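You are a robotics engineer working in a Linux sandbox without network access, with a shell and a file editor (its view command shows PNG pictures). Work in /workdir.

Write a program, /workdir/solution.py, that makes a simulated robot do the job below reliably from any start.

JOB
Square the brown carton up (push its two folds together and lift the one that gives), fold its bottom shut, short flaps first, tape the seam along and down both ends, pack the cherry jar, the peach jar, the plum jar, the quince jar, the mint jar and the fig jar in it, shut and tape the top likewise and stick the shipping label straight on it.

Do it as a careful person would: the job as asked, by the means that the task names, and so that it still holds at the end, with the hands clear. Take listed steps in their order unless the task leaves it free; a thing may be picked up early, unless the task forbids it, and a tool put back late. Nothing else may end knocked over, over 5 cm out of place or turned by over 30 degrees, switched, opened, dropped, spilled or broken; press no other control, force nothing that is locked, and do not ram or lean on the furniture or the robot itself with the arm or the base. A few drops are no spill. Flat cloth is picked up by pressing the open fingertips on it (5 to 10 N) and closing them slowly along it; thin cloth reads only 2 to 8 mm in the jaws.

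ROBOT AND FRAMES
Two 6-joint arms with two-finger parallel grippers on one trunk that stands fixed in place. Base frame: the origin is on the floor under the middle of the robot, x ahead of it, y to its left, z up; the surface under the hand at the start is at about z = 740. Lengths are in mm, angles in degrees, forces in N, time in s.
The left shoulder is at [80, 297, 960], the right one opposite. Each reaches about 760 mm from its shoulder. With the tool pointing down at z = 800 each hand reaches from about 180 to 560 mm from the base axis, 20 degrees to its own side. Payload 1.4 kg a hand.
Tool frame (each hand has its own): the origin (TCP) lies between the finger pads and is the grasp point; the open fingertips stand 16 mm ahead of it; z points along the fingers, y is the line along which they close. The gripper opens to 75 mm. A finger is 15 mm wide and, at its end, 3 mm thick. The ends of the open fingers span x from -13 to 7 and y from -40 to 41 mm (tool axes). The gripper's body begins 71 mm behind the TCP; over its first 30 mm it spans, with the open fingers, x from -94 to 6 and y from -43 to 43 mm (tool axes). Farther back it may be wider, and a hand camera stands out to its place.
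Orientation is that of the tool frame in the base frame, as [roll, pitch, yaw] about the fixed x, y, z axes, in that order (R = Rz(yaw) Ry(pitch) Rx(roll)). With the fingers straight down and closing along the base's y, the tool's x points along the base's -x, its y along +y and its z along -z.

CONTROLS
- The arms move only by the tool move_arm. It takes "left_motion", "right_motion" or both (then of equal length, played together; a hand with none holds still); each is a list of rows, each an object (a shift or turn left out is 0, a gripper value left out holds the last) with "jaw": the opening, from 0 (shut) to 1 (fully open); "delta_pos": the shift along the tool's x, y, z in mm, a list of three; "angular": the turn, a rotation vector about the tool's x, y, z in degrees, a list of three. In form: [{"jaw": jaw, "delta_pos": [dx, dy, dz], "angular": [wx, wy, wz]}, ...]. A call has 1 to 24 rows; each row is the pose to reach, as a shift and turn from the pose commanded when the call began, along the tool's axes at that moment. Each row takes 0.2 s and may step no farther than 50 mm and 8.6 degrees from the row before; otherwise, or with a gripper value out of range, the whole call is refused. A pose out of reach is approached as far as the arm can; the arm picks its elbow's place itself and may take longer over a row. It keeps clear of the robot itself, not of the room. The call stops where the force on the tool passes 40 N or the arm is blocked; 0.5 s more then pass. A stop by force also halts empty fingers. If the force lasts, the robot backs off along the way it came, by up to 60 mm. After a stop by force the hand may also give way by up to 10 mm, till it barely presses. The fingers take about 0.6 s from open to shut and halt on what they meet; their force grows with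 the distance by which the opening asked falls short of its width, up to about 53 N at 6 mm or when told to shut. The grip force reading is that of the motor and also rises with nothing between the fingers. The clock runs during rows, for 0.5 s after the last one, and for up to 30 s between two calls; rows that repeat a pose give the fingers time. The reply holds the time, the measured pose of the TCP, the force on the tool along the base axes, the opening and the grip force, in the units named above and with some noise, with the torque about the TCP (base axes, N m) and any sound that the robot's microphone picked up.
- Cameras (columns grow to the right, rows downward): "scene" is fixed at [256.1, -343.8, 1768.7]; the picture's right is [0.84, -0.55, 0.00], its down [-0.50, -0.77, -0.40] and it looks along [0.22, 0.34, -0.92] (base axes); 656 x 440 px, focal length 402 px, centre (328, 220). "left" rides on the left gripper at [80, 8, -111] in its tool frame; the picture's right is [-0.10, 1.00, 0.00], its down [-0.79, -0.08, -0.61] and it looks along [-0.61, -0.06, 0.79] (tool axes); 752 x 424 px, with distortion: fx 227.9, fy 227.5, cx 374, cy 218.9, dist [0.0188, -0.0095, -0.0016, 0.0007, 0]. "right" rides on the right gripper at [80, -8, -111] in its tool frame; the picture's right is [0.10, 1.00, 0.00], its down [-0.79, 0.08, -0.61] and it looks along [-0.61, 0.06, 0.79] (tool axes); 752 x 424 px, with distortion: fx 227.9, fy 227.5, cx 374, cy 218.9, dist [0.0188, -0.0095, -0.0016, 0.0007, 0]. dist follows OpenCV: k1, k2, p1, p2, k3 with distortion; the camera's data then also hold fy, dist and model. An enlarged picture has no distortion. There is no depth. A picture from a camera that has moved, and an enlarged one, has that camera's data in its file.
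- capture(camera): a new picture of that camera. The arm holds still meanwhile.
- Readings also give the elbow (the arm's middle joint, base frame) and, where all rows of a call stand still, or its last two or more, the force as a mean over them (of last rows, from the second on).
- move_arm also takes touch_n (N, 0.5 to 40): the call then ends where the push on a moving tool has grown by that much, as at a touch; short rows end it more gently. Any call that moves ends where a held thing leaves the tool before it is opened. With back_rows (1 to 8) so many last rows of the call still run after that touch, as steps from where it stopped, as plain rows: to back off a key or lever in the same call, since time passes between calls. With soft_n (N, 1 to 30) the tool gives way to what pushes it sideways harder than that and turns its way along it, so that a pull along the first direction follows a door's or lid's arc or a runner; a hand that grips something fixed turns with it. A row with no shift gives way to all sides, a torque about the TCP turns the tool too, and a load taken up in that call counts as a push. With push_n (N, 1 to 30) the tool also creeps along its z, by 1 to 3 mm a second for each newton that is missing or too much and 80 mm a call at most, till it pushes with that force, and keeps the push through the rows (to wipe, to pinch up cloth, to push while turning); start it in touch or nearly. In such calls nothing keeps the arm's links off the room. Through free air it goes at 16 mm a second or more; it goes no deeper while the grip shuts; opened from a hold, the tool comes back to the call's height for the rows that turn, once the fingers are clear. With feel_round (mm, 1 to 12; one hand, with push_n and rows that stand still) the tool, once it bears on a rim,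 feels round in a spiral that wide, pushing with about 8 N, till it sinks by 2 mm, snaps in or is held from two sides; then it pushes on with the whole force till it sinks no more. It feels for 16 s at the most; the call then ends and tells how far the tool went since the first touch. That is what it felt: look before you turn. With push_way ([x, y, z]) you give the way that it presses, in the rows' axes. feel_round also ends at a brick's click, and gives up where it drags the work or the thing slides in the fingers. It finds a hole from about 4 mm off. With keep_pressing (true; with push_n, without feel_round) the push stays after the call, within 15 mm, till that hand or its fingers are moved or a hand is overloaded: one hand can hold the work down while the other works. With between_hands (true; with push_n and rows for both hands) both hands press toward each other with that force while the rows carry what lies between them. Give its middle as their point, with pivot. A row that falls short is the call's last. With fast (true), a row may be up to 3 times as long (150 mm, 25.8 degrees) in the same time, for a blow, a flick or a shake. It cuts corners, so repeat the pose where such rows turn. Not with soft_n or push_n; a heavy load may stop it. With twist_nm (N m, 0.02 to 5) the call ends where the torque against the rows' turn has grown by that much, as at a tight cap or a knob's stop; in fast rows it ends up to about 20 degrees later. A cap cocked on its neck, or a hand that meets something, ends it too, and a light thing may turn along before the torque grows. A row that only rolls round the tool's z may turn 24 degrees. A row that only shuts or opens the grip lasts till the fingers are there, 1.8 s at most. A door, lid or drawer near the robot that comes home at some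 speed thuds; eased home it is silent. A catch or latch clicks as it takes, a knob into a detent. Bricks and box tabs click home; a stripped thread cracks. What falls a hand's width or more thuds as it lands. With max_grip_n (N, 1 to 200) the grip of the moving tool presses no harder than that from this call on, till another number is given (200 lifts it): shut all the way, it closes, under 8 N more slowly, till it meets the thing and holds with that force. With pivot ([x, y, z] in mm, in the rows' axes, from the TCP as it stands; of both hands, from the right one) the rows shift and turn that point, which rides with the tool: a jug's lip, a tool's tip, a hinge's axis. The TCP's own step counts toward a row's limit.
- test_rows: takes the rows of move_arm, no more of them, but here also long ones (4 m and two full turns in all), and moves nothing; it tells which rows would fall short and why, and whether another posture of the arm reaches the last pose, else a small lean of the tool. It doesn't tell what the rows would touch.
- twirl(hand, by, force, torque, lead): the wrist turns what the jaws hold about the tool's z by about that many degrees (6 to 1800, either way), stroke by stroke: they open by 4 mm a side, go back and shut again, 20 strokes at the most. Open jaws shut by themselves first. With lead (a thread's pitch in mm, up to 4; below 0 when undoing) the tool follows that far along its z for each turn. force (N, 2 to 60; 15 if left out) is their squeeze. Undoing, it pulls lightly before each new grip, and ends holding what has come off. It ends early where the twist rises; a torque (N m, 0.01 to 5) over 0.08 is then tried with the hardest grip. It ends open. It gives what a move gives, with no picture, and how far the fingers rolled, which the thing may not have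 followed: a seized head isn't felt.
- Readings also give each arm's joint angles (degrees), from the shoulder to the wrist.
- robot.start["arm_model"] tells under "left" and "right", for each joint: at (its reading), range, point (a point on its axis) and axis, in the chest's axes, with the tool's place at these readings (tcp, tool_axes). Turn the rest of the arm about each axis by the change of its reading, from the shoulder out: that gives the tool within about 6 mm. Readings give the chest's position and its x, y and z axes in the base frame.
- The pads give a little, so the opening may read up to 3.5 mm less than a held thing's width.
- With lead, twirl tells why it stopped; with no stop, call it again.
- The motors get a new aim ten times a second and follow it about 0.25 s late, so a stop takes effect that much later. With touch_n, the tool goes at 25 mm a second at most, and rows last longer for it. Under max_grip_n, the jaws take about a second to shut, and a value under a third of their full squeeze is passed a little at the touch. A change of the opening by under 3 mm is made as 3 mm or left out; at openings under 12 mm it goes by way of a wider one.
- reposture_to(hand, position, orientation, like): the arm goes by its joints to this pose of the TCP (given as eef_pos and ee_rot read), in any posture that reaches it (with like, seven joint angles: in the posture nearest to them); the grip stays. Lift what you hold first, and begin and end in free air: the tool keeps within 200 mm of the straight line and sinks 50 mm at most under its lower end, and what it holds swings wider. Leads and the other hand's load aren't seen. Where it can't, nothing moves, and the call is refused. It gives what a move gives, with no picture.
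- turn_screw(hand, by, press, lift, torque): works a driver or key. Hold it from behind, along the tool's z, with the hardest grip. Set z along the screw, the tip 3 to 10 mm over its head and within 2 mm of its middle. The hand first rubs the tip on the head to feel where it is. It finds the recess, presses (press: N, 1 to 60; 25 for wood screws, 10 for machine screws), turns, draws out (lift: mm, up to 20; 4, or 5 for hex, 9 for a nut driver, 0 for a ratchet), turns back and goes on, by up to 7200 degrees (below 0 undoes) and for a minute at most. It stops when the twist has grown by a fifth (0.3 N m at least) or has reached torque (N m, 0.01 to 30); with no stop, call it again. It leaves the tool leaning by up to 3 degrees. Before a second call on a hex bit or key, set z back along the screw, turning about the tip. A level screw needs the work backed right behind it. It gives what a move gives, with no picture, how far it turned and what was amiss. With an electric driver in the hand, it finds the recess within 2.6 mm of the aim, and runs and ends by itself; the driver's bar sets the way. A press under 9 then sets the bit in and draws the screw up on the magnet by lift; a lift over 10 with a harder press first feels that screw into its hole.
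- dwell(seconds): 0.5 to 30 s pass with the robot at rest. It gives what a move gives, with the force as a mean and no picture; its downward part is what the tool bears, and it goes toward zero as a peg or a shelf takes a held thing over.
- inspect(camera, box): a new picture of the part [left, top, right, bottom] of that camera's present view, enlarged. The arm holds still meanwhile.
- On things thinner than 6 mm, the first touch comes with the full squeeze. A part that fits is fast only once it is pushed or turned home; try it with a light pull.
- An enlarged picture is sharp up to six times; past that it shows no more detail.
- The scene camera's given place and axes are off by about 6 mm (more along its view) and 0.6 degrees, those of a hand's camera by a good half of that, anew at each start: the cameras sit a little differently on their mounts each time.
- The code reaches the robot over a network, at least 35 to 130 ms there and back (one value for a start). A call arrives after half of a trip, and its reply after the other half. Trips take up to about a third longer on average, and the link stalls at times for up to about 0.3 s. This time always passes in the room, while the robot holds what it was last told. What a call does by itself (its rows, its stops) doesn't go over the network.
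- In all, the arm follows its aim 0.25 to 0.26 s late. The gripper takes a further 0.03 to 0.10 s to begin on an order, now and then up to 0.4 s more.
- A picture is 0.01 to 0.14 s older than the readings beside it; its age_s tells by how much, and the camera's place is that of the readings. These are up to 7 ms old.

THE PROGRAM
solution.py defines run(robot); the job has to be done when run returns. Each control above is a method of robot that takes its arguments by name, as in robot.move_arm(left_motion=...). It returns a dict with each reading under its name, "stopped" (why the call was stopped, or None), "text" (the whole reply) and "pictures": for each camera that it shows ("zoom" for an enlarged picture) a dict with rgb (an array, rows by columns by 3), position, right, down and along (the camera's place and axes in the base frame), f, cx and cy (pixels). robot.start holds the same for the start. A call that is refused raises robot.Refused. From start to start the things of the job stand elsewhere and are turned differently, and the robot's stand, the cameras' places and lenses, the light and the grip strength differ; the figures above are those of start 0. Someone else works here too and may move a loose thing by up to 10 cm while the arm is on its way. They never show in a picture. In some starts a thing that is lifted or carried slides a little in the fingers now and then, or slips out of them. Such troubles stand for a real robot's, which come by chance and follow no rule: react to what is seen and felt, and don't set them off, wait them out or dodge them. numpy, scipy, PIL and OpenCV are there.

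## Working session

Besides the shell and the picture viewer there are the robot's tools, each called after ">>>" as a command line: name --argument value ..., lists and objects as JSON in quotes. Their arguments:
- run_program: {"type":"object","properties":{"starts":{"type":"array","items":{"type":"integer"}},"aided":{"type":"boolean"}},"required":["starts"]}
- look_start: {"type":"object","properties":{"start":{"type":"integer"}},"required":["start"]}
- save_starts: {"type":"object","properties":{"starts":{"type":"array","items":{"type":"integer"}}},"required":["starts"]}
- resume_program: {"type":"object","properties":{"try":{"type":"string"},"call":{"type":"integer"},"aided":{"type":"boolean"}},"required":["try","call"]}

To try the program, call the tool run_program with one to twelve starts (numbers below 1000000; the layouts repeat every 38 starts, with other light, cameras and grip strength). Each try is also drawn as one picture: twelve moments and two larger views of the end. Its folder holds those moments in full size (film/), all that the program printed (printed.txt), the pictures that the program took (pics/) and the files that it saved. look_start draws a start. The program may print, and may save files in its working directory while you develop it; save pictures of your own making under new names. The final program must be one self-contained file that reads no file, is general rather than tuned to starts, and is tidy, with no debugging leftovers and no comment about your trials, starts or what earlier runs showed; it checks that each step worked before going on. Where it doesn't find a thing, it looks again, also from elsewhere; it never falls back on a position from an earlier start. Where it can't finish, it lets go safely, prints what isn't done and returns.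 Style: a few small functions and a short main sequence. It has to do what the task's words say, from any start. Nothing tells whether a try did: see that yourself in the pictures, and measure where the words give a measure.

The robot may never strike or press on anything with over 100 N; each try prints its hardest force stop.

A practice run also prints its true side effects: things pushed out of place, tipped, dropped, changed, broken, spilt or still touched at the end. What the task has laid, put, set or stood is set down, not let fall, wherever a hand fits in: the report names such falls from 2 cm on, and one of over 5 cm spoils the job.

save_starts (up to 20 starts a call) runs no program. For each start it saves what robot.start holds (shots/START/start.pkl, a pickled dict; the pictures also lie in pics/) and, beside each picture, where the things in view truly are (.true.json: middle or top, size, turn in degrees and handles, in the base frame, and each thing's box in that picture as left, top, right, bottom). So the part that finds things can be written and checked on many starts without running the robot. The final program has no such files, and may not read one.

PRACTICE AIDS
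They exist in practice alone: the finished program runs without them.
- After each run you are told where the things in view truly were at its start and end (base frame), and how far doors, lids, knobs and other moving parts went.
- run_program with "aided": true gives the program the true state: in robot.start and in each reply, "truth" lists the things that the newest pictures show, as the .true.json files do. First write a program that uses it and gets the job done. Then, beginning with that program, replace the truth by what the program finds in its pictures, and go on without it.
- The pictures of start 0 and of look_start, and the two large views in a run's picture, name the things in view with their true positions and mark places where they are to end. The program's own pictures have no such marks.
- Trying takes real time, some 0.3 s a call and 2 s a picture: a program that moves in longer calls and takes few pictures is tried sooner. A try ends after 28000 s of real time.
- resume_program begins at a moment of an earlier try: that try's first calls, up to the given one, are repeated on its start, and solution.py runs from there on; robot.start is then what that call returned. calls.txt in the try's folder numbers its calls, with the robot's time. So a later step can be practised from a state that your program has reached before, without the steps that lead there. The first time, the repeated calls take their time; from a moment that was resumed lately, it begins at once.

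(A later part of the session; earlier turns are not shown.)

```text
truly, at the start (base frame, mm): brown carton middle [436.0, 45.0, 742.0], turned -55.0 degrees; cherry jar middle [490.0, 330.0, 770.0], turned -144.0 degrees; brown carton inside top [403.0, 22.0, 818.0], turned -55.0 degrees; peach jar middle [540.0, 233.0, 770.0], turned 13.0 degrees; plum jar middle [691.0, 268.0, 770.0], turned 31.0 degrees; quince jar middle [385.0, 285.0, 770.0], turned -116.0 degrees; mint jar middle [656.0, 369.0, 770.0], turned 45.0 degrees; fig jar middle [555.0, 477.0, 770.0], turned 37.0 degrees; shipping label middle [576.0, -488.0, 815.0], turned -86.0 degrees; brown carton left bottom flap middle [350.0, 28.0, 748.0], turned to 0.0 degrees (shut 90.0, open 0.0); brown carton front bottom flap middle [367.0, -3.0, 742.0], turned to 0.0 degrees (shut 90.0, open 0.0); brown carton left wall middle [416.0, 73.0, 748.0], turned to 2.0 degrees (shut 90.0, open 0.0); brown carton back bottom flap middle [452.0, -126.0, 751.0], turned to 0.0 degrees (shut 90.0, open 0.0); brown carton left top flap middle [482.0, 119.0, 748.0], turned to 0.0 degrees (shut 90.0, open 0.0); brown carton back wall middle [521.0, -79.0, 751.0], turned to 178.0 degrees (shut 90.0, open 0.0); brown carton front top flap middle [505.0, 92.0, 742.0], turned to 0.0 degrees (shut 90.0, open 0.0)
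truly, at the end (base frame, mm): brown carton middle [517.0, 32.0, 787.0], turned -42.0 degrees; shipping label middle [441.0, -48.0, 835.0], turned 49.0 degrees; brown carton back top flap middle [443.0, -56.0, 833.0], turned to 90.1 degrees (shut 90.0, open 0.0); brown carton left top flap middle [412.0, 23.0, 829.0], turned to 89.9 degrees (shut 90.0, open 0.0); brown carton back wall middle [417.0, -85.0, 787.0], turned to 91.3 degrees (shut 90.0, open 0.0); brown carton left wall middle [383.0, 48.0, 787.0], turned to 88.7 degrees (shut 90.0, open 0.0); brown carton right top flap middle [522.0, -76.0, 829.0], turned to 89.9 degrees (shut 90.0, open 0.0); brown carton front top flap middle [492.0, 4.0, 833.0], turned to 90.2 degrees (shut 90.0, open 0.0); brown carton right wall middle [551.0, -101.0, 787.0], turned to 88.7 degrees (shut 90.0, open 0.0)
truly, parts that move: brown carton left bottom flap turns from 90 (shut) to 0 (open) degrees: 0 at the start, 0 to 150.3 on the way, 89.7 at the end; brown carton front bottom flap turns from 90 (shut) to 0 (open) degrees: 0 at the start, 0 to 90.5 on the way, 90 at the end; brown carton left wall turns from 90 (shut) to 0 (open) degrees: 2 at the start, 2 to 135 on the way, 88.7 at the end; brown carton back bottom flap turns from 90 (shut) to 0 (open) degrees: 0 at the start, -42.6 to 90.5 on the way, 90 at the end; brown carton left top flap turns from 90 (shut) to 0 (open) degrees: 0 at the start, -0.2 to 105 on the way, 89.9 at the end; brown carton back wall turns from 90 (shut) to 0 (open) degrees: 178 at the start, 45 to 178 on the way, 91.3 at the end; brown carton front top flap turns from 90 (shut) to 0 (open) degrees: 0 at the start, -4.7 to 90.3 on the way, 90.2 at the end; brown carton right bottom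 flap turns from 90 (shut) to 0 (open) degrees: -0 at the start, -0 to 150.7 on the way, 89.7 at the end
return_gun: stopped in row 8 (right hand): the held thing left the tool; the commanded pose is now the measured one
return_gun: the right hand cannot reach its work
return_gun: the right hand cannot reach its work
return_gun: the right hand cannot reach its work
return_gun: the right hand cannot reach its work
return_gun: the right hand cannot reach its work
return_gun: the right hand cannot reach its work
return_gun: the right hand cannot reach its work
return_gun: the right hand cannot reach its work
return_gun: the right hand cannot reach its work
return_gun: the right hand cannot reach its work
return_gun: the right hand cannot reach its work
return_gun: the right hand cannot reach its work
return_gun: the right hand cannot reach its work
return_gun: the right hand cannot reach its work
return_gun: the right hand cannot reach its work
not done: return_gun

start 119: the program ran to its end; ended at 1388 s after 704 calls; force stops 0; side effects: none; picture: runs/135_start119/film.png
truly, at the start (base frame, mm): cherry jar middle [455.0, 337.0, 770.0], turned -77.0 degrees; brown carton inside top [468.0, 74.0, 818.0], turned -86.0 degrees; peach jar middle [536.0, 232.0, 770.0], turned 5.0 degrees; plum jar middle [700.0, 216.0, 770.0], turned 164.0 degrees; quince jar middle [715.0, 356.0, 770.0], turned -4.0 degrees; mint jar middle [576.0, 333.0, 770.0], turned -154.0 degrees; fig jar middle [670.0, 112.0, 770.0], turned -67.0 degrees; shipping label middle [524.0, -460.0, 815.0], turned -82.0 degrees; brown carton back bottom flap middle [435.0, -79.0, 751.0], turned to 0.0 degrees (shut 90.0, open 0.0); brown carton left bottom flap middle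 [425.0, 106.0, 748.0], turned to 0.0 degrees (shut 90.0, open 0.0); brown carton front bottom flap middle [424.0, 71.0, 742.0], turned to 0.0 degrees (shut 90.0, open 0.0); brown carton left wall middle [505.0, 112.0, 748.0], turned to 2.0 degrees (shut 90.0, open 0.0); brown carton back wall middle [519.0, -72.0, 751.0], turned to 178.0 degrees (shut 90.0, open 0.0); brown carton left top flap middle [585.0, 118.0, 748.0], turned to 0.0 degrees (shut 90.0, open 0.0); brown carton front top flap middle [591.0, 83.0, 742.0], turned to 0.0 degrees (shut 90.0, open 0.0); brown carton back top flap middle [602.0, -66.0, 751.0], turned to 0.0 degrees (shut 90.0, open 0.0)
truly, at the end (base frame, mm): brown carton middle [520.0, 41.0, 787.0], turned -41.0 degrees; shipping label middle [450.0, -43.0, 835.0], turned 49.0 degrees; brown carton left top flap middle [416.0, 31.0, 829.0], turned to 89.9 degrees (shut 90.0, open 0.0); brown carton back top flap middle [447.0, -49.0, 833.0], turned to 90.2 degrees (shut 90.0, open 0.0); brown carton left wall middle [386.0, 55.0, 787.0], turned to 88.3 degrees (shut 90.0, open 0.0); brown carton back wall middle [422.0, -78.0, 787.0], turned to 91.7 degrees (shut 90.0, open 0.0); brown carton right top flap middle [526.0, -68.0, 829.0], turned to 89.9 degrees (shut 90.0, open 0.0); brown carton front top flap middle [494.0, 12.0, 833.0], turned to 90.2 degrees (shut 90.0, open 0.0); red tape gun middle [525.0, -295.0, 769.0], turned 7.0 degrees; brown carton right wall middle [555.0, -92.0, 787.0], turned to 88.3 degrees (shut 90.0, open 0.0)
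truly, parts that move: brown carton back bottom flap turns from 90 (shut) to 0 (open) degrees: 0 at the start, -41.2 to 90.5 on the way, 90 at the end; brown carton left bottom flap turns from 90 (shut) to 0 (open) degrees: 0 at the start, 0 to 150.8 on the way, 89.7 at the end; brown carton front bottom flap turns from 90 (shut) to 0 (open) degrees: 0 at the start, 0 to 90.4 on the way, 90 at the end; brown carton left wall turns from 90 (shut) to 0 (open) degrees: 2 at the start, 2 to 135 on the way, 88.3 at the end; brown carton back wall turns from 90 (shut) to 0 (open) degrees: 178 at the start, 45 to 178 on the way, 91.7 at the end; brown carton left top flap turns from 90 (shut) to 0 (open) degrees: 0 at the start, -0.8 to 104.9 on the way, 89.9 at the end; brown carton front top flap turns from 90 (shut) to 0 (open) degrees: 0 at the start, -7.7 to 90.3 on the way, 90.2 at the end; brown carton back top flap turns from 90 (shut) to 0 (open) degrees: 0 at the start, -3 to 90.3 on the way, 90.2 at the end

start 120: the program ran to its end; ended at 1386 s after 679 calls; force stops 0; side effects: none; picture: runs/135_start120/film.png
truly, at the start (base frame, mm): brown carton middle [347.0, 32.0, 742.0], turned -78.0 degrees; cherry jar middle [492.0, 348.0, 770.0], turned 148.0 degrees; brown carton inside top [309.0, 23.0, 818.0], turned -78.0 degrees; peach jar middle [389.0, 236.0, 770.0], turned 73.0 degrees; plum jar middle [452.0, 468.0, 770.0], turned 61.0 degrees; quince jar middle [390.0, 351.0, 770.0], turned 66.0 degrees; mint jar middle [296.0, 214.0, 770.0], turned -174.0 degrees; fig jar middle [568.0, 94.0, 770.0], turned 20.0 degrees; shipping label middle [600.0, -421.0, 815.0], turned -86.0 degrees; brown carton front bottom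 flap middle [265.0, 14.0, 742.0], turned to 0.0 degrees (shut 90.0, open 0.0); brown carton left bottom flap middle [262.0, 49.0, 748.0], turned to 0.0 degrees (shut 90.0, open 0.0); brown carton back bottom flap middle [298.0, -132.0, 751.0], turned to 0.0 degrees (shut 90.0, open 0.0); brown carton left wall middle [340.0, 66.0, 748.0], turned to 2.0 degrees (shut 90.0, open 0.0); brown carton back wall middle [380.0, -114.0, 751.0], turned to 178.0 degrees (shut 90.0, open 0.0); brown carton front top flap middle [429.0, 50.0, 742.0], turned to 0.0 degrees (shut 90.0, open 0.0); brown carton left top flap middle [418.0, 84.0, 748.0], turned to 0.0 degrees (shut 90.0, open 0.0)
truly, at the end (base frame, mm): brown carton middle [505.0, 48.0, 787.0], turned -39.0 degrees; shipping label middle [435.0, -34.0, 835.0], turned 51.0 degrees; brown carton left top flap middle [403.0, 34.0, 829.0], turned to 89.9 degrees (shut 90.0, open 0.0); red tape gun middle [394.0, -310.0, 769.0], turned 19.0 degrees; brown carton back top flap middle [437.0, -46.0, 833.0], turned to 90.2 degrees (shut 90.0, open 0.0); brown carton left wall middle [372.0, 57.0, 787.0], turned to 87.5 degrees (shut 90.0, open 0.0); brown carton back wall middle [413.0, -75.0, 787.0], turned to 92.5 degrees (shut 90.0, open 0.0); brown carton right top flap middle [515.0, -61.0, 829.0], turned to 89.9 degrees (shut 90.0, open 0.0); brown carton front top flap middle [481.0, 18.0, 833.0], turned to 90.2 degrees (shut 90.0, open 0.0); brown carton right wall middle [546.0, -84.0, 787.0], turned to 87.5 degrees (shut 90.0, open 0.0)
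truly, parts that move: brown carton front bottom flap turns from 90 (shut) to 0 (open) degrees: 0 at the start, -0.2 to 90.4 on the way, 90 at the end; brown carton left bottom flap turns from 90 (shut) to 0 (open) degrees: 0 at the start, 0 to 151.2 on the way, 89.7 at the end; brown carton back bottom flap turns from 90 (shut) to 0 (open) degrees: 0 at the start, -42.6 to 90.4 on the way, 90 at the end; brown carton left wall turns from 90 (shut) to 0 (open) degrees: 2 at the start, 2 to 135 on the way, 87.5 at the end; brown carton back wall turns from 90 (shut) to 0 (open) degrees: 178 at the start, 45 to 178 on the way, 92.5 at the end; brown carton front top flap turns from 90 (shut) to 0 (open) degrees: 0 at the start, -4 to 90.3 on the way, 90.2 at the end; brown carton left top flap turns from 90 (shut) to 0 (open) degrees: 0 at the start, -0.3 to 105.5 on the way, 89.9 at the end; brown carton right wall turns from 90 (shut) to 0 (open) degrees: 2 at the start, 2 to 93.1 on the way, 87.5 at the end

start 121: the program ran to its end; ended at 1406 s after 685 calls; force stops 0; side effects: none; picture: runs/135_start121/film.png
truly, at the start (base frame, mm): brown carton middle [443.0, 69.0, 742.0], turned -88.0 degrees; cherry jar middle [330.0, 224.0, 770.0], turned 34.0 degrees; brown carton inside top [403.0, 68.0, 818.0], turned -88.0 degrees; peach jar middle [481.0, 487.0, 770.0], turned -6.0 degrees; plum jar middle [356.0, 324.0, 770.0], turned 22.0 degrees; quince jar middle [528.0, 405.0, 770.0], turned 143.0 degrees; mint jar middle [319.0, 437.0, 770.0], turned -148.0 degrees; fig jar middle [552.0, 218.0, 770.0], turned 137.0 degrees; shipping label middle [534.0, -477.0, 815.0], turned -74.0 degrees; brown carton front bottom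 flap middle [359.0, 66.0, 742.0], turned to 0.0 degrees (shut 90.0, open 0.0); brown carton back bottom flap middle [365.0, -84.0, 751.0], turned to 0.0 degrees (shut 90.0, open 0.0); brown carton left bottom flap middle [361.0, 101.0, 748.0], turned to 0.0 degrees (shut 90.0, open 0.0); brown carton left wall middle [441.0, 104.0, 748.0], turned to 2.0 degrees (shut 90.0, open 0.0); brown carton back wall middle [449.0, -80.0, 751.0], turned to 178.0 degrees (shut 90.0, open 0.0); brown carton front top flap middle [527.0, 73.0, 742.0], turned to 0.0 degrees (shut 90.0, open 0.0); brown carton left top flap middle [521.0, 108.0, 748.0], turned to 0.0 degrees (shut 90.0, open 0.0)
truly, at the end (base frame, mm): brown carton middle [529.0, -36.0, 787.0], turned -45.0 degrees; shipping label middle [452.0, -111.0, 835.0], turned 44.0 degrees; brown carton back top flap middle [452.0, -121.0, 833.0], turned to 90.1 degrees (shut 90.0, open 0.0); brown carton back wall middle [425.0, -148.0, 787.0], turned to 92.0 degrees (shut 90.0, open 0.0); red tape gun middle [384.0, -277.0, 769.0], turned 10.0 degrees; brown carton left top flap middle [425.0, -39.0, 829.0], turned to 89.9 degrees (shut 90.0, open 0.0); brown carton right top flap middle [528.0, -145.0, 829.0], turned to 89.9 degrees (shut 90.0, open 0.0); brown carton front top flap middle [502.0, -63.0, 833.0], turned to 90.2 degrees (shut 90.0, open 0.0); brown carton left wall middle [397.0, -13.0, 787.0], turned to 88.0 degrees (shut 90.0, open 0.0); brown carton right wall middle [556.0, -171.0, 787.0], turned to 88.0 degrees (shut 90.0, open 0.0)
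truly, parts that move: brown carton front bottom flap turns from 90 (shut) to 0 (open) degrees: 0 at the start, 0 to 90.4 on the way, 90 at the end; brown carton back bottom flap turns from 90 (shut) to 0 (open) degrees: 0 at the start, -42.8 to 90.4 on the way, 90 at the end; brown carton left bottom flap turns from 90 (shut) to 0 (open) degrees: 0 at the start, 0 to 147.3 on the way, 89.7 at the end; brown carton left wall turns from 90 (shut) to 0 (open) degrees: 2 at the start, 2 to 135 on the way, 88 at the end; brown carton back wall turns from 90 (shut) to 0 (open) degrees: 178 at the start, 45 to 178 on the way, 92 at the end; brown carton front top flap turns from 90 (shut) to 0 (open) degrees: 0 at the start, -1.9 to 90.3 on the way, 90.2 at the end; brown carton left top flap turns from 90 (shut) to 0 (open) degrees: 0 at the start, -1 to 105.3 on the way, 89.9 at the end; brown carton right bottom flap turns from 90 (shut) to 0 (open) degrees: -0 at the start, -0.1 to 151 on the way, 89.7 at the end

start 122: the program ran to its end; ended at 1760 s after 899 calls; force stops 1, the hardest at 43 N; side effects: none; picture: runs/135_start122/film.png
truly, at the start (base frame, mm): brown carton middle [371.0, 30.0, 742.0], turned -115.0 degrees; cherry jar middle [548.0, 13.0, 770.0], turned -78.0 degrees; brown carton inside top [335.0, 46.0, 818.0], turned -115.0 degrees; peach jar middle [298.0, 292.0, 770.0], turned 44.0 degrees; plum jar middle [507.0, 294.0, 770.0], turned -38.0 degrees; quince jar middle [449.0, 408.0, 770.0], turned 94.0 degrees; mint jar middle [486.0, 205.0, 770.0], turned 135.0 degrees; fig jar middle [577.0, 154.0, 770.0], turned 100.0 degrees; shipping label middle [557.0, -515.0, 815.0], turned -94.0 degrees; brown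 carton back wall middle [309.0, -106.0, 751.0], turned to 178.0 degrees (shut 90.0, open 0.0); brown carton back top flap middle [385.0, -141.0, 751.0], turned to 0.0 degrees (shut 90.0, open 0.0); brown carton back bottom flap middle [233.0, -71.0, 751.0], turned to 0.0 degrees (shut 90.0, open 0.0); brown carton right bottom flap middle [222.0, -105.0, 744.0], turned to -0.0 degrees (shut 90.0, open 0.0); brown carton front top flap middle [447.0, -5.0, 742.0], turned to 0.0 degrees (shut 90.0, open 0.0); brown carton left wall middle [386.0, 62.0, 748.0], turned to 2.0 degrees (shut 90.0, open 0.0); brown carton front bottom flap middle [295.0, 65.0, 742.0], turned to 0.0 degrees (shut 90.0, open 0.0)
truly, at the end (base frame, mm): brown carton middle [509.0, 55.0, 787.0], turned -38.0 degrees; shipping label middle [452.0, -41.0, 835.0], turned -131.0 degrees; brown carton left top flap middle [407.0, 39.0, 829.0], turned to 89.9 degrees (shut 90.0, open 0.0); brown carton left wall middle [376.0, 61.0, 787.0], turned to 87.4 degrees (shut 90.0, open 0.0); brown carton back top flap middle [443.0, -40.0, 833.0], turned to 90.2 degrees (shut 90.0, open 0.0); brown carton back wall middle [419.0, -70.0, 787.0], turned to 92.6 degrees (shut 90.0, open 0.0); brown carton front top flap middle [485.0, 25.0, 833.0], turned to 90.2 degrees (shut 90.0, open 0.0); brown carton right top flap middle [521.0, -54.0, 829.0], turned to 89.9 degrees (shut 90.0, open 0.0); red tape gun middle [504.0, -425.0, 769.0], turned 88.0 degrees; brown carton right wall middle [552.0, -76.0, 787.0], turned to 87.4 degrees (shut 90.0, open 0.0)
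truly, parts that move: brown carton back wall turns from 90 (shut) to 0 (open) degrees: 178 at the start, 45 to 178 on the way, 92.6 at the end; brown carton back top flap turns from 90 (shut) to 0 (open) degrees: 0 at the start, -4.4 to 90.3 on the way, 90.2 at the end; brown carton back bottom flap turns from 90 (shut) to 0 (open) degrees: 0 at the start, -40.3 to 90.4 on the way, 90 at the end; brown carton right bottom flap turns from 90 (shut) to 0 (open) degrees: -0 at the start, -0.1 to 150.7 on the way, 89.7 at the end; brown carton front top flap turns from 90 (shut) to 0 (open) degrees: 0 at the start, -0.6 to 90.3 on the way, 90.2 at the end; brown carton left wall turns from 90 (shut) to 0 (open) degrees: 2 at the start, 2 to 135 on the way, 87.4 at the end; brown carton front bottom flap turns from 90 (shut) to 0 (open) degrees: 0 at the start, 0 to 90.4 on the way, 90 at the end; brown carton left bottom flap turns from 90 (shut) to 0 (open) degrees: 0 at the start, 0 to 154.3 on the way, 89.7 at the end
square_up: stopped in row 4 (right hand): the force on the tool passed its limit at 43 N (the readings are from after the stop); the commanded pose is now the measured one
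tape_seam: stopped in row 6 (right hand): the held thing left the tool; the commanded pose is now the measured one
return_gun: the right hand cannot reach its work
return_gun: the right hand cannot reach its work
return_gun: the right hand cannot reach its work
return_gun: the right hand cannot reach its work
return_gun: the right hand cannot reach its work
return_gun: the right hand cannot reach its work
return_gun: the right hand cannot reach its work
return_gun: the right hand cannot reach its work
return_gun: the right hand cannot reach its work
return_gun: the right hand cannot reach its work
return_gun: the right hand cannot reach its work
return_gun: the right hand cannot reach its work
return_gun: the right hand cannot reach its work
return_gun: the right hand cannot reach its work
return_gun: the right hand cannot reach its work
return_gun: the right hand cannot reach its work
not done: return_gun

start 123: the program ran to its end; ended at 1424 s after 706 calls; force stops 0; side effects: none; picture: runs/135_start123/film.png
truly, at the start (base frame, mm): cherry jar middle [434.0, 298.0, 770.0], turned 159.0 degrees; brown carton inside top [468.0, 113.0, 818.0], turned -87.0 degrees; peach jar middle [330.0, 244.0, 770.0], turned -130.0 degrees; plum jar middle [525.0, 525.0, 770.0], turned -178.0 degrees; quince jar middle [695.0, 195.0, 770.0], turned 15.0 degrees; mint jar middle [350.0, 395.0, 770.0], turned -92.0 degrees; fig jar middle [594.0, 511.0, 770.0], turned -88.0 degrees; shipping label middle [552.0, -402.0, 815.0], turned -97.0 degrees; brown carton back bottom flap middle [433.0, -39.0, 751.0], turned to 0.0 degrees (shut 90.0, open 0.0); brown carton front bottom flap middle [424.0, 110.0, 742.0], turned to 0.0 degrees (shut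 90.0, open 0.0); brown carton left bottom flap middle [426.0, 146.0, 748.0], turned to 0.0 degrees (shut 90.0, open 0.0); brown carton back wall middle [516.0, -35.0, 751.0], turned to 178.0 degrees (shut 90.0, open 0.0); brown carton left wall middle [506.0, 150.0, 748.0], turned to 2.0 degrees (shut 90.0, open 0.0); brown carton back top flap middle [600.0, -30.0, 751.0], turned to 0.0 degrees (shut 90.0, open 0.0); brown carton front top flap middle [591.0, 120.0, 742.0], turned to 0.0 degrees (shut 90.0, open 0.0); brown carton left top flap middle [585.0, 155.0, 748.0], turned to 0.0 degrees (shut 90.0, open 0.0)
truly, at the end (base frame, mm): brown carton middle [511.0, 42.0, 787.0], turned -38.0 degrees; shipping label middle [451.0, -46.0, 835.0], turned -129.0 degrees; brown carton left top flap middle [408.0, 26.0, 829.0], turned to 89.9 degrees (shut 90.0, open 0.0); brown carton back top flap middle [444.0, -52.0, 833.0], turned to 90.2 degrees (shut 90.0, open 0.0); brown carton left wall middle [377.0, 48.0, 787.0], turned to 88.4 degrees (shut 90.0, open 0.0); brown carton back wall middle [420.0, -82.0, 787.0], turned to 91.6 degrees (shut 90.0, open 0.0); brown carton front top flap middle [488.0, 12.0, 833.0], turned to 90.2 degrees (shut 90.0, open 0.0); brown carton right top flap middle [524.0, -66.0, 829.0], turned to 89.9 degrees (shut 90.0, open 0.0); brown carton right wall middle [554.0, -88.0, 787.0], turned to 88.4 degrees (shut 90.0, open 0.0); red tape gun middle [554.0, -252.0, 769.0], turned 5.0 degrees
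truly, parts that move: brown carton back bottom flap turns from 90 (shut) to 0 (open) degrees: 0 at the start, -40.7 to 90.4 on the way, 90 at the end; brown carton front bottom flap turns from 90 (shut) to 0 (open) degrees: 0 at the start, 0 to 90.4 on the way, 90 at the end; brown carton left bottom flap turns from 90 (shut) to 0 (open) degrees: 0 at the start, 0 to 149 on the way, 89.7 at the end; brown carton back wall turns from 90 (shut) to 0 (open) degrees: 178 at the start, 45 to 178 on the way, 91.6 at the end; brown carton left wall turns from 90 (shut) to 0 (open) degrees: 2 at the start, 2 to 135 on the way, 88.4 at the end; brown carton back top flap turns from 90 (shut) to 0 (open) degrees: 0 at the start, -4.2 to 90.3 on the way, 90.2 at the end; brown carton front top flap turns from 90 (shut) to 0 (open) degrees: 0 at the start, -5 to 90.3 on the way, 90.2 at the end; brown carton left top flap turns from 90 (shut) to 0 (open) degrees: 0 at the start, -0.9 to 105 on the way, 89.9 at the end

start 124: the program ran to its end; ended at 1652 s after 825 calls; force stops 0; side effects: none; picture: runs/135_start124/film.png
truly, at the start (base frame, mm): cherry jar middle [267.0, 253.0, 770.0], turned -127.0 degrees; brown carton inside top [372.0, 74.0, 818.0], turned -93.0 degrees; peach jar middle [520.0, 264.0, 770.0], turned 87.0 degrees; plum jar middle [420.0, 241.0, 770.0], turned -125.0 degrees; quince jar middle [383.0, 377.0, 770.0], turned 86.0 degrees; mint jar middle [594.0, -17.0, 770.0], turned -21.0 degrees; fig jar middle [557.0, 397.0, 770.0], turned 18.0 degrees; shipping label middle [539.0, -483.0, 815.0], turned -71.0 degrees; red tape gun middle [426.0, -293.0, 769.0], turned 3.0 degrees; brown carton left bottom flap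 middle [333.0, 111.0, 748.0], turned to 0.0 degrees (shut 90.0, open 0.0); brown carton left wall middle [413.0, 107.0, 748.0], turned to 2.0 degrees (shut 90.0, open 0.0); brown carton front bottom flap middle [328.0, 76.0, 742.0], turned to 0.0 degrees (shut 90.0, open 0.0); brown carton left top flap middle [493.0, 103.0, 748.0], turned to 0.0 degrees (shut 90.0, open 0.0); label feeder middle [563.0, -475.0, 777.0], turned -71.0 degrees; brown carton front top flap middle [495.0, 67.0, 742.0], turned to 0.0 degrees (shut 90.0, open 0.0); brown carton right bottom flap middle [322.0, -109.0, 744.0], turned to -0.0 degrees (shut 90.0, open 0.0)
truly, at the end (base frame, mm): brown carton middle [514.0, 33.0, 787.0], turned -41.0 degrees; shipping label middle [443.0, -53.0, 835.0], turned 49.0 degrees; brown carton back top flap middle [439.0, -55.0, 833.0], turned to 90.2 degrees (shut 90.0, open 0.0); brown carton left top flap middle [408.0, 22.0, 829.0], turned to 89.9 degrees (shut 90.0, open 0.0); brown carton back wall middle [414.0, -84.0, 787.0], turned to 90.1 degrees (shut 90.0, open 0.0); brown carton left wall middle [379.0, 47.0, 787.0], turned to 89.9 degrees (shut 90.0, open 0.0); red tape gun middle [433.0, -296.0, 769.0], turned 1.0 degrees; brown carton right top flap middle [520.0, -73.0, 829.0], turned to 89.9 degrees (shut 90.0, open 0.0); brown carton front top flap middle [489.0, 4.0, 833.0], turned to 90.2 degrees (shut 90.0, open 0.0); brown carton right wall middle [549.0, -98.0, 787.0], turned to 89.9 degrees (shut 90.0, open 0.0)
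truly, parts that move: brown carton left bottom flap turns from 90 (shut) to 0 (open) degrees: 0 at the start, 0 to 152.9 on the way, 89.7 at the end; brown carton left wall turns from 90 (shut) to 0 (open) degrees: 2 at the start, 2 to 135 on the way, 89.9 at the end; brown carton front bottom flap turns from 90 (shut) to 0 (open) degrees: 0 at the start, 0 to 90.7 on the way, 90 at the end; brown carton left top flap turns from 90 (shut) to 0 (open) degrees: 0 at the start, -0.8 to 104.9 on the way, 89.9 at the end; brown carton front top flap turns from 90 (shut) to 0 (open) degrees: 0 at the start, -13.6 to 90.3 on the way, 90.2 at the end; brown carton right bottom flap turns from 90 (shut) to 0 (open) degrees: -0 at the start, -0 to 151.7 on the way, 89.7 at the end; brown carton back bottom flap turns from 90 (shut) to 0 (open) degrees: 0 at the start, -42.3 to 90.8 on the way, 90 at the end; brown carton right wall turns from 90 (shut) to 0 (open) degrees: 2 at the start, 2 to 90.4 on the way, 89.9 at the end
clear_jars: stopped in row 6 (left hand): the held thing left the tool; the commanded pose is now the measured one
fold_top_shorts: the flaps do not stay down
tape_seam: stopped in row 5 (right hand): the held thing left the tool; the commanded pose is now the measured one

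start 125: the program ran to its end; ended at 1492 s after 737 calls; force stops 0; side effects: none; picture: runs/135_start125/film.png
truly, at the start (base frame, mm): cherry jar middle [330.0, 453.0, 770.0], turned 12.0 degrees; brown carton inside top [446.0, 91.0, 818.0], turned -113.0 degrees; peach jar middle [455.0, 253.0, 770.0], turned 151.0 degrees; plum jar middle [315.0, 234.0, 770.0], turned 154.0 degrees; quince jar middle [370.0, 343.0, 770.0], turned 39.0 degrees; mint jar middle [619.0, 253.0, 770.0], turned -113.0 degrees; fig jar middle [481.0, 374.0, 770.0], turned -177.0 degrees; shipping label middle [398.0, -480.0, 815.0], turned -95.0 degrees; brown carton back bottom flap middle [347.0, -30.0, 751.0], turned to 0.0 degrees (shut 90.0, open 0.0); brown carton back wall middle [424.0, -63.0, 751.0], turned to 178.0 degrees (shut 90.0, open 0.0); brown carton front bottom flap middle [406.0, 108.0, 742.0], turned to 0.0 degrees (shut 90.0, open 0.0); brown carton left bottom flap middle [423.0, 139.0, 748.0], turned to 0.0 degrees (shut 90.0, open 0.0); brown carton back top flap middle [502.0, -95.0, 751.0], turned to 0.0 degrees (shut 90.0, open 0.0); brown carton left wall middle [497.0, 108.0, 748.0], turned to 2.0 degrees (shut 90.0, open 0.0); brown carton front top flap middle [560.0, 43.0, 742.0], turned to 0.0 degrees (shut 90.0, open 0.0); brown carton left top flap middle [570.0, 76.0, 748.0], turned to 0.0 degrees (shut 90.0, open 0.0)
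truly, at the end (base frame, mm): brown carton middle [522.0, 36.0, 787.0], turned -39.0 degrees; shipping label middle [455.0, -53.0, 835.0], turned 51.0 degrees; brown carton back top flap middle [454.0, -57.0, 833.0], turned to 90.1 degrees (shut 90.0, open 0.0); brown carton left top flap middle [420.0, 22.0, 829.0], turned to 89.9 degrees (shut 90.0, open 0.0); brown carton left wall middle [389.0, 45.0, 787.0], turned to 87.5 degrees (shut 90.0, open 0.0); brown carton back wall middle [430.0, -87.0, 787.0], turned to 92.5 degrees (shut 90.0, open 0.0); red tape gun middle [476.0, -297.0, 769.0], turned 9.0 degrees; brown carton right top flap middle [532.0, -74.0, 829.0], turned to 89.9 degrees (shut 90.0, open 0.0); brown carton front top flap middle [498.0, 6.0, 833.0], turned to 90.2 degrees (shut 90.0, open 0.0); label feeder middle [424.0, -483.0, 777.0], turned -95.0 degrees; brown carton right wall middle [562.0, -97.0, 787.0], turned to 87.5 degrees (shut 90.0, open 0.0)
truly, parts that move: brown carton back bottom flap turns from 90 (shut) to 0 (open) degrees: 0 at the start, -42 to 90.4 on the way, 90 at the end; brown carton back wall turns from 90 (shut) to 0 (open) degrees: 178 at the start, 45 to 178 on the way, 92.5 at the end; brown carton front bottom flap turns from 90 (shut) to 0 (open) degrees: 0 at the start, 0 to 90.4 on the way, 90 at the end; brown carton left bottom flap turns from 90 (shut) to 0 (open) degrees: 0 at the start, 0 to 153.7 on the way, 89.7 at the end; brown carton back top flap turns from 90 (shut) to 0 (open) degrees: 0 at the start, -2.9 to 90.3 on the way, 90.1 at the end; brown carton left wall turns from 90 (shut) to 0 (open) degrees: 2 at the start, 2 to 135 on the way, 87.5 at the end; brown carton front top flap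 turns from 90 (shut) to 0 (open) degrees: 0 at the start, -3 to 90.3 on the way, 90.2 at the end; brown carton left top flap turns from 90 (shut) to 0 (open) degrees: 0 at the start, -1.4 to 106.3 on the way, 89.9 at the end
tape_seam: stopped in row 5 (right hand): the held thing left the tool; the commanded pose is now the measured one

start 126: the program ran to its end; ended at 1598 s after 857 calls; force stops 14, the hardest at 112 N; side effects: none; picture: runs/135_start126/film.png
truly, at the start (base frame, mm): cherry jar middle [492.0, 340.0, 770.0], turned 35.0 degrees; brown carton inside top [359.0, 161.0, 818.0], turned -117.0 degrees; peach jar middle [247.0, 313.0, 770.0], turned 61.0 degrees; plum jar middle [250.0, 207.0, 770.0], turned -72.0 degrees; quince jar middle [406.0, 483.0, 770.0], turned 177.0 degrees; mint jar middle [540.0, 485.0, 770.0], turned -125.0 degrees; fig jar middle [352.0, 370.0, 770.0], turned 63.0 degrees; shipping label middle [389.0, -437.0, 815.0], turned -109.0 degrees; brown carton back wall middle [327.0, 9.0, 751.0], turned to 178.0 degrees (shut 90.0, open 0.0); brown carton back bottom flap middle [252.0, 47.0, 751.0], turned to 0.0 degrees (shut 90.0, open 0.0); brown carton back top flap middle [401.0, -29.0, 751.0], turned to 0.0 degrees (shut 90.0, open 0.0); brown carton left bottom flap middle [339.0, 210.0, 748.0], turned to 0.0 degrees (shut 90.0, open 0.0); brown carton front bottom flap middle [320.0, 181.0, 742.0], turned to 0.0 degrees (shut 90.0, open 0.0); brown carton left wall middle [410.0, 174.0, 748.0], turned to 2.0 degrees (shut 90.0, open 0.0); brown carton front top flap middle [469.0, 105.0, 742.0], turned to 0.0 degrees (shut 90.0, open 0.0); brown carton left top flap middle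 [482.0, 138.0, 748.0], turned to 0.0 degrees (shut 90.0, open 0.0)
truly, at the end (base frame, mm): brown carton middle [521.0, 58.0, 787.0], turned -37.0 degrees; shipping label middle [391.0, -438.0, 815.0], turned -109.0 degrees; brown carton left top flap middle [420.0, 41.0, 829.0], turned to 90.0 degrees (shut 90.0, open 0.0); red tape gun middle [420.0, -248.0, 769.0], turned -3.0 degrees; brown carton left wall middle [388.0, 63.0, 787.0], turned to 87.5 degrees (shut 90.0, open 0.0); brown carton back top flap middle [457.0, -38.0, 833.0], turned to 90.1 degrees (shut 90.0, open 0.0); brown carton back wall middle [434.0, -68.0, 787.0], turned to 92.5 degrees (shut 90.0, open 0.0); brown carton front top flap middle [498.0, 28.0, 833.0], turned to 90.3 degrees (shut 90.0, open 0.0); label feeder middle [416.0, -446.0, 777.0], turned -109.0 degrees; brown carton right top flap middle [535.0, -51.0, 829.0], turned to 90.0 degrees (shut 90.0, open 0.0); brown carton right wall middle [567.0, -72.0, 787.0], turned to 87.5 degrees (shut 90.0, open 0.0)
truly, parts that move: brown carton back wall turns from 90 (shut) to 0 (open) degrees: 178 at the start, 45 to 178 on the way, 92.5 at the end; brown carton back bottom flap turns from 90 (shut) to 0 (open) degrees: 0 at the start, -39.7 to 90.4 on the way, 90 at the end; brown carton back top flap turns from 90 (shut) to 0 (open) degrees: 0 at the start, -4.7 to 90.3 on the way, 90.1 at the end; brown carton left bottom flap turns from 90 (shut) to 0 (open) degrees: 0 at the start, 0 to 152.3 on the way, 89.7 at the end; brown carton front bottom flap turns from 90 (shut) to 0 (open) degrees: 0 at the start, -0.1 to 90.4 on the way, 90 at the end; brown carton left wall turns from 90 (shut) to 0 (open) degrees: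 2 at the start, 2 to 135 on the way, 87.5 at the end; brown carton front top flap turns from 90 (shut) to 0 (open) degrees: 0 at the start, -1 to 90.3 on the way, 90.3 at the end; brown carton left top flap turns from 90 (shut) to 0 (open) degrees: 0 at the start, -1 to 105.8 on the way, 90 at the end
stick_label: stopped in row 3 (right hand): the force on the tool passed its limit at 71 N (the readings are from after the stop); the commanded pose is now the measured one
stick_label: stopped in row 3 (right hand): the force on the tool passed its limit at 61 N (the readings are from after the stop); the commanded pose is now the measured one
stick_label: stopped in row 3 (right hand): the force on the tool passed its limit at 103 N (the readings are from after the stop); the commanded pose is now the measured one
stick_label: stopped in row 3 (right hand): the force on the tool passed its limit at 70 N (the readings are from after the stop); the commanded pose is now the measured one
stick_label: stopped in row 3 (right hand): the force on the tool passed its limit at 60 N (the readings are from after the stop); the commanded pose is now the measured one
stick_label: stopped in row 3 (right hand): the force on the tool passed its limit at 81 N (the readings are from after the stop); the commanded pose is now the measured one
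stick_label: stopped in row 3 (right hand): the force on the tool passed its limit at 76 N (the readings are from after the stop); the commanded pose is now the measured one
stick_label: stopped in row 3 (right hand): the force on the tool passed its limit at 77 N (the readings are from after the stop); the commanded pose is now the measured one
stick_label: stopped in row 3 (right hand): the force on the tool passed its limit at 68 N (the readings are from after the stop); the commanded pose is now the measured one
stick_label: stopped in row 3 (right hand): the force on the tool passed its limit at 59 N (the readings are from after the stop); the commanded pose is now the measured one
stick_label: stopped in row 3 (right hand): the force on the tool passed its limit at 112 N (the readings are from after the stop); the commanded pose is now the measured one
stick_label: stopped in row 3 (right hand): the force on the tool passed its limit at 80 N (the readings are from after the stop); the commanded pose is now the measured one
stick_label: stopped in row 3 (right hand): the force on the tool passed its limit at 62 N (the readings are from after the stop); the commanded pose is now the measured one
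stick_label: stopped in row 3 (right hand): the force on the tool passed its limit at 81 N (the readings are from after the stop); the commanded pose is now the measured one
not done: stick_label, return_gun
```

```bash
cd /workdir/src; cat fetch.py
```

```text
# ---------------------------------------------------------------- picking up and putting down

def locate(cell, side, thing):
    """Finds a thing anew from where the hand is, else from elsewhere."""
    for distance in (None, 330, 420):
        view = cell.look(side, vec(*thing.state[:2], TABLE + 40), distance) if distance else cell.view(side)
        if cell.room.renew([view], thing):
            return
    raise Trouble(f'the {thing.name} was not found')


def seek_jar(cell, side, jar):
    """Finds a jar that may have been moved or knocked over."""
    views = cell.look_round(side, jar.state, 290)
    spot, score = cell.room.likeliest_lid(views, jar.state[:2] + spread((200, 200), (3, 3)), [jar])
    if score > 0.45:
        jar.state, jar.lying = vec(*spot, 0), False
    elif cell.room.find_fallen(views, jar, 200, 90):
        jar.state, jar.moves = max(jar.state, jar.state + 180 * Z, key=lambda state: lid_end(views, state)), 0
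    else:
        raise Trouble('a jar was not found')


def seek_gun(cell, side, gun):
    """Finds the gun, which may have fallen and rolled off."""
    with suppress(Trouble):
        return locate(cell, side, gun)
    found = spotted_gun([cell.look(side, vec(x, y, TABLE + 40), 400) for x, y in ((280, -560), (520, -560), (520, -200), (280, -200))])
    if not found:
        raise Trouble('the tape gun was not found')
    gun.state = found.state


def take(cell, side, thing, choose):
    """Picks a thing up with the grip that choose gives for its present place. Returns the tool's pose in the thing's frame."""
    arm = cell.arm[side]
    arm.missed = thing
    for _ in range(4):
        T = choose()
        cell.travel(side, raised(T, 70), jaw=thing.opening + np.clip(2 * cell.ease(side, T, [thing], thing.opening) - 9, 0, 7))
        grip = inv(thing.pose()) @ T
        locate(cell, side, thing)
        if norm(gap(cell.goal(side), raised(thing.pose() @ grip, 70))[:3]) < 12:
            T = thing.pose() @ grip
            cell.go(side, raised(T, 40), T, step=14, hold=1)
            grip = grip @ nudged(np.eye(4), gap(np.eye(4), inv(T) @ arm.true()) * (1, 0, 1, 0, 1, 0))
            if arm.behind()[2] < -12 or abs(cell.grip(side, 0) - thing.width) > 6:
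                raise Trouble(f'the {thing.name} is not in the fingers')
            cell.load(side, thing, grip)
            arm.missed = None
            cell.go(side, raised(T, 12), step=8)
            return grip
    raise Trouble(f'the {thing.name} does not keep still')


def check_gun(cell):
    """Finds out how the gun has shifted in the fingers. Returns whether it could be seen."""
    arm, view = cell.arm[RIGHT], cell.view(RIGHT)
    gun, states = HeldGun(arm.true(), arm.grip), spread((24, 0, 12, 36), (2, 1, 4, 2))
    borne, shown = contrast([view], gun, np.array([gun.pose(state) for state in states]) @ inv(gun.pose()), (2, 4))
    gun.state = states[(borne / (shown + 20) - np.abs(states[:, 3] - 1) / 100).argmax()]
    change, _, support = refine(view, gun, np.diag(np.r_[10, 3, 15, 6, np.zeros(48)] ** 2), reaches=(14, 10, 6, 4, 3, 2, 2))
    if support > 0.4:
        cell.room.lifted.remove(arm.thing)
        cell.load(RIGHT, arm.thing, inv(gun.pose(gun.state + change[:4])) @ gun.tool)
    return support > 0.4


def put(cell, side, place):
    """Sets what the hand holds down at this x, y and yaw."""
    arm = cell.arm[side]
    cell.travel(side, raised(arm.thing.pose(place) @ arm.grip, 70))
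    if arm.thing is cell.room.gun and arm.grip[0, 0] > 0:
        check_gun(cell)
    T = arm.thing.pose(place) @ arm.grip
    if isinstance(arm.thing, Jar) and cell.touch_down(side, T, (62, 56, 50)) > 56:
        cell.room.kept.append(solid((0, 0, 0), (0, 0, LID), 0, placed(*place)))
        raise Trouble('something stands where the jar is to go')
    cell.go(side, raised(T, 12), step=10)
    cell.go(side, raised(T, -1), step=5, hold=1)
    cell.release(side, place, arm.thing.opening)
    cell.go(side, raised(T, 70), step=18)


def follow_jars(cell, side):
    """Looks whether the jars on the table are still where they are thought to be."""
    jars = [jar for jar in cell.room.jars if jar not in cell.room.lifted]
    if jars:
        views = cell.look_round(side, np.mean([jar.state for jar in jars], 0), 380)
        for jar in jars:
            cell.room.renew(views, jar, True)


def jar_grips(side, spot, leans):
    azimuth = bearing(spot[:2] - SHOULDER[side][:2])
    ways = [(lean, yaw) for lean in leans for yaw in (range(-105, 106, 15) if lean <= 0 else (-25, 0, 25))]
    turns = [rot(Z, azimuth + yaw) @ rot(Y, -lean) @ DOWN for lean, yaw in ways]
    return [held(vec(*spot[:2], TABLE + 55 - abs(lean) / 8), R, -2 * SIGN[side] * Y) for R, (lean, _) in zip(turns, ways)], np.array(ways)


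# Grips across a lying jar; with the first three it can be stood up.
ACROSS = np.array([pose((-3, 0, 44), rot(Z, 180 * (lean < 0)) @ rot(Y, -lean) @ DOWN) for lean in (55, -45, 45, 90, -90, 70, -70, 110, -110, 130, -130)])


def jar_grip(cell, side, jar, leans=(0, 15, 30, 40, 50, 57, 64, -15, -30)):
    """The best grip on a jar, upright if that can be, and its ease."""
    grips, ways = jar_grips(side, jar.state, leans)
    grips, costs = (jar.pose() @ ACROSS, 6 * (np.arange(len(ACROSS)) > 2)) if jar.lying else (grips, np.abs(ways) @ (0.1, 0.01))
    best, ease = cell.easiest(side, [[T, raised(T, 70)] for T in grips], [jar], 68, costs, 9)
    return grips[best], ease


def upright_grip(cell, jar):
    """The left hand's best grip on a jar from above, and its ease. Open jaws need more room from the trunk's plate than the margin allows for."""
    T, ease = jar_grip(cell, LEFT, jar, (0,))
    return T, min(ease, 3 * margin(LEFT, T) - 15)


def astray(spots, spare=0):
    """How far jars at these spots are from the store left of the work, where the left hand can take them from above."""
    reach = norm(spots[..., :2] - SHOULDER[LEFT][:2], axis=-1)
    return np.maximum(315 + 2 * spare - spots[..., 1], 0) / 3 + np.maximum(reach + spare - 445, 0)


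def crowding(room, spots):
    """How far jars at these spots are inside the room that the fingers need round a fallen jar."""
    return sum(np.maximum(95 - norm(spots[..., :2] - jar.state[:2], axis=-1), 0) for jar in room.jars if jar.lying and jar not in room.lifted)


def store_jar(cell, side):
    """Stands the jar in this hand in the store, or as far toward it as the hand can. One that this grip cannot stand up is laid where the next grip can."""
    jar, grip = cell.arm[side].thing, cell.arm[side].grip
    jar.lying &= grip[2, 2] > -0.48
    L = inv(placed(0, 0, 0)) @ jar.pose((0, 0, 0))
    needs = [(side, raised(L @ T, h)) for T in [grip] + [ACROSS[int(grip[1, 1] < 0)]] * int(jar.lying) for h in (0, 70)]
    spots = grid(np.arange(240, 640, 15), np.arange(-100, 600 if side == LEFT else 140, 15), range(-90, 91, 15))
    spots[:, 2] -= bearing(grip[:3, 1]) - 90
    spots[:, 2] += bearing((spots - SHOULDER[side]).T)
    costs = astray(spots, 15) / 8 + crowding(cell.room, spots) - np.minimum(spots[:, 1], 540) / 150 - spots[:, 0] / 300
    place, ease = cell.best_place(spots, TABLE, needs, at(L, np.vstack([disc(0, 0, 30, 27), np.outer((5, 30, 56), Z)])), [jar], disc(0, 0, 0, 25), costs, 68, 9)
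    put(cell, side, place if ease > 2 or margin(side, jar.pose() @ grip) < 0 else jar.state)
    jar.moves += 1


def move_jar(cell, jars):
    """Stores the handiest of these jars."""
    eases = {(side, jar): min(jar_grip(cell, side, jar)[1], 7) - 5 * (side == RIGHT) - 3 * jar.moves + astray(jar.state) / 500 for side in SIDES for jar in jars}
    side, jar = max(eases, key=eases.get)
    cell.rest(OTHER[side])
    take(cell, side, jar, lambda: jar_grip(cell, side, jar)[0])
    store_jar(cell, side)


def clear_jars(cell):
    """Stores the jars that lie, stand in the way or stand too near or too far off to be packed."""
    def stray(jar):
        return astray(jar.state) + crowding(cell.room, jar.state) > 0 or upright_grip(cell, jar)[1] < 1

    while strays := [jar for jar in cell.room.jars if jar.moves < 3 and stray(jar)]:
        move_jar(cell, strays)


# The gun is moved with the hand's camera toward its butt, but can only be worked with the camera toward its roller.
CARRY_GRIPS = [pose((-120 + 0.9 * lean, -27, 23), rot(Y, -lean) @ DOWN) for lean in (30, 20, 10, 0)]
WORK_GRIP, *SPARE_GRIPS = [pose((x, -27, 25), rot(Y, -lean) @ DOWN @ rot(Z, 180)) for x, lean in ((-75.5, 21), (-75, 0), (-80, -20), (-95, -38))]


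def gun_grip(cell, grips, *places):
    """The one of these grips that best suits where the gun lies and these other places, and its ease."""
    options = [[raised(G @ grip, h) for G in (cell.room.gun.pose(), *places) for h in (0, 70)] for grip in grips]
    best, ease = cell.easiest(RIGHT, options, [cell.room.gun], 55, np.arange(len(grips)) / 2, 8)
    return options[best][0], ease


def take_gun(cell, grips, *places):
    return take(cell, RIGHT, cell.room.gun, lambda: gun_grip(cell, grips, *places)[0])


def shove_gun(cell):
    """Pushes the gun off from the robot by its roll."""
    gun = cell.room.gun
    way = [gun.pose() @ held((x, 4, z), rot(Z, 90) @ DOWN) for x, z in ((-68, 90), (-68, 25), (-5, 25), (-25, 25), (-25, 90))]
    cell.travel(RIGHT, way[0], jaw=0)
    cell.go(RIGHT, *way[1:], step=10)
    gun.state[:2] = at(gun.pose(), 45 * X)[:2]
    locate(cell, RIGHT, gun)


def gun_park(cell, grips):
    """A place for the gun off to the right that suits these grips and the working grip."""
    gun, spots = cell.room.gun, grid(np.arange(200, 620, 15), np.arange(-660, -150, 15), range(-180, 180, 10))
    costs = np.maximum(at(frames(spots), gun.outline())[..., 1].max(1) + 400, 0) / 15
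    needs = [(RIGHT, raised(grip, h)) for grip in grips + [WORK_GRIP] for h in (0, 70)]
    return cell.best_place(spots, TABLE, needs, gun.outline(), [gun], disc(0, 0, 0, 60), costs, 55, 12)[0]


def park_gun(cell):
    """Lays the gun out of the way, turned so that it can be taken for work."""
    room, grips = cell.room, CARRY_GRIPS
    if gun_grip(cell, [WORK_GRIP] + SPARE_GRIPS)[1] > max(gun_grip(cell, grips)[1], 0):
        grips = [WORK_GRIP] + SPARE_GRIPS
    elif margin(RIGHT, room.gun.pose() @ grips[-1]) < 0 and room.gun.state[0] < 420:
        shove_gun(cell)
    grip = take_gun(cell, grips)
    room.gun_park = gun_park(cell, [grip, way_home(cell)[1]])
    put(cell, RIGHT, room.gun_park)
    cell.rest(RIGHT)


def keep_parked(cell):
    """Parks the gun anew if a fall has left it elsewhere."""
    off = cell.room.gun.state - cell.room.gun_park
    if norm(off[:2]) > 50 or abs(wrapped(off[2])) > 20 or gun_grip(cell, [WORK_GRIP])[1] < 0:
        park_gun(cell)


def way_home(cell):
    """Where the gun was, or as near there as the hand gets, and a grip that suits that place."""
    places = cell.room.gun_home.state + np.outer((0, 12, 24, 32), X)
    spares = margin(RIGHT, frames(places)[:, None] @ np.array(CARRY_GRIPS))
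    best = np.minimum(spares.max(1), 2).argmax()
    return places[best], CARRY_GRIPS[np.minimum(spares[best], 8).argmax()]


def return_gun(cell):
    place = way_home(cell)[0]
    if gun_grip(cell, CARRY_GRIPS, placed(*place))[1] < -3:
        keep_parked(cell)
    take_gun(cell, CARRY_GRIPS, placed(*place))
    put(cell, RIGHT, place)
    cell.rest()
```

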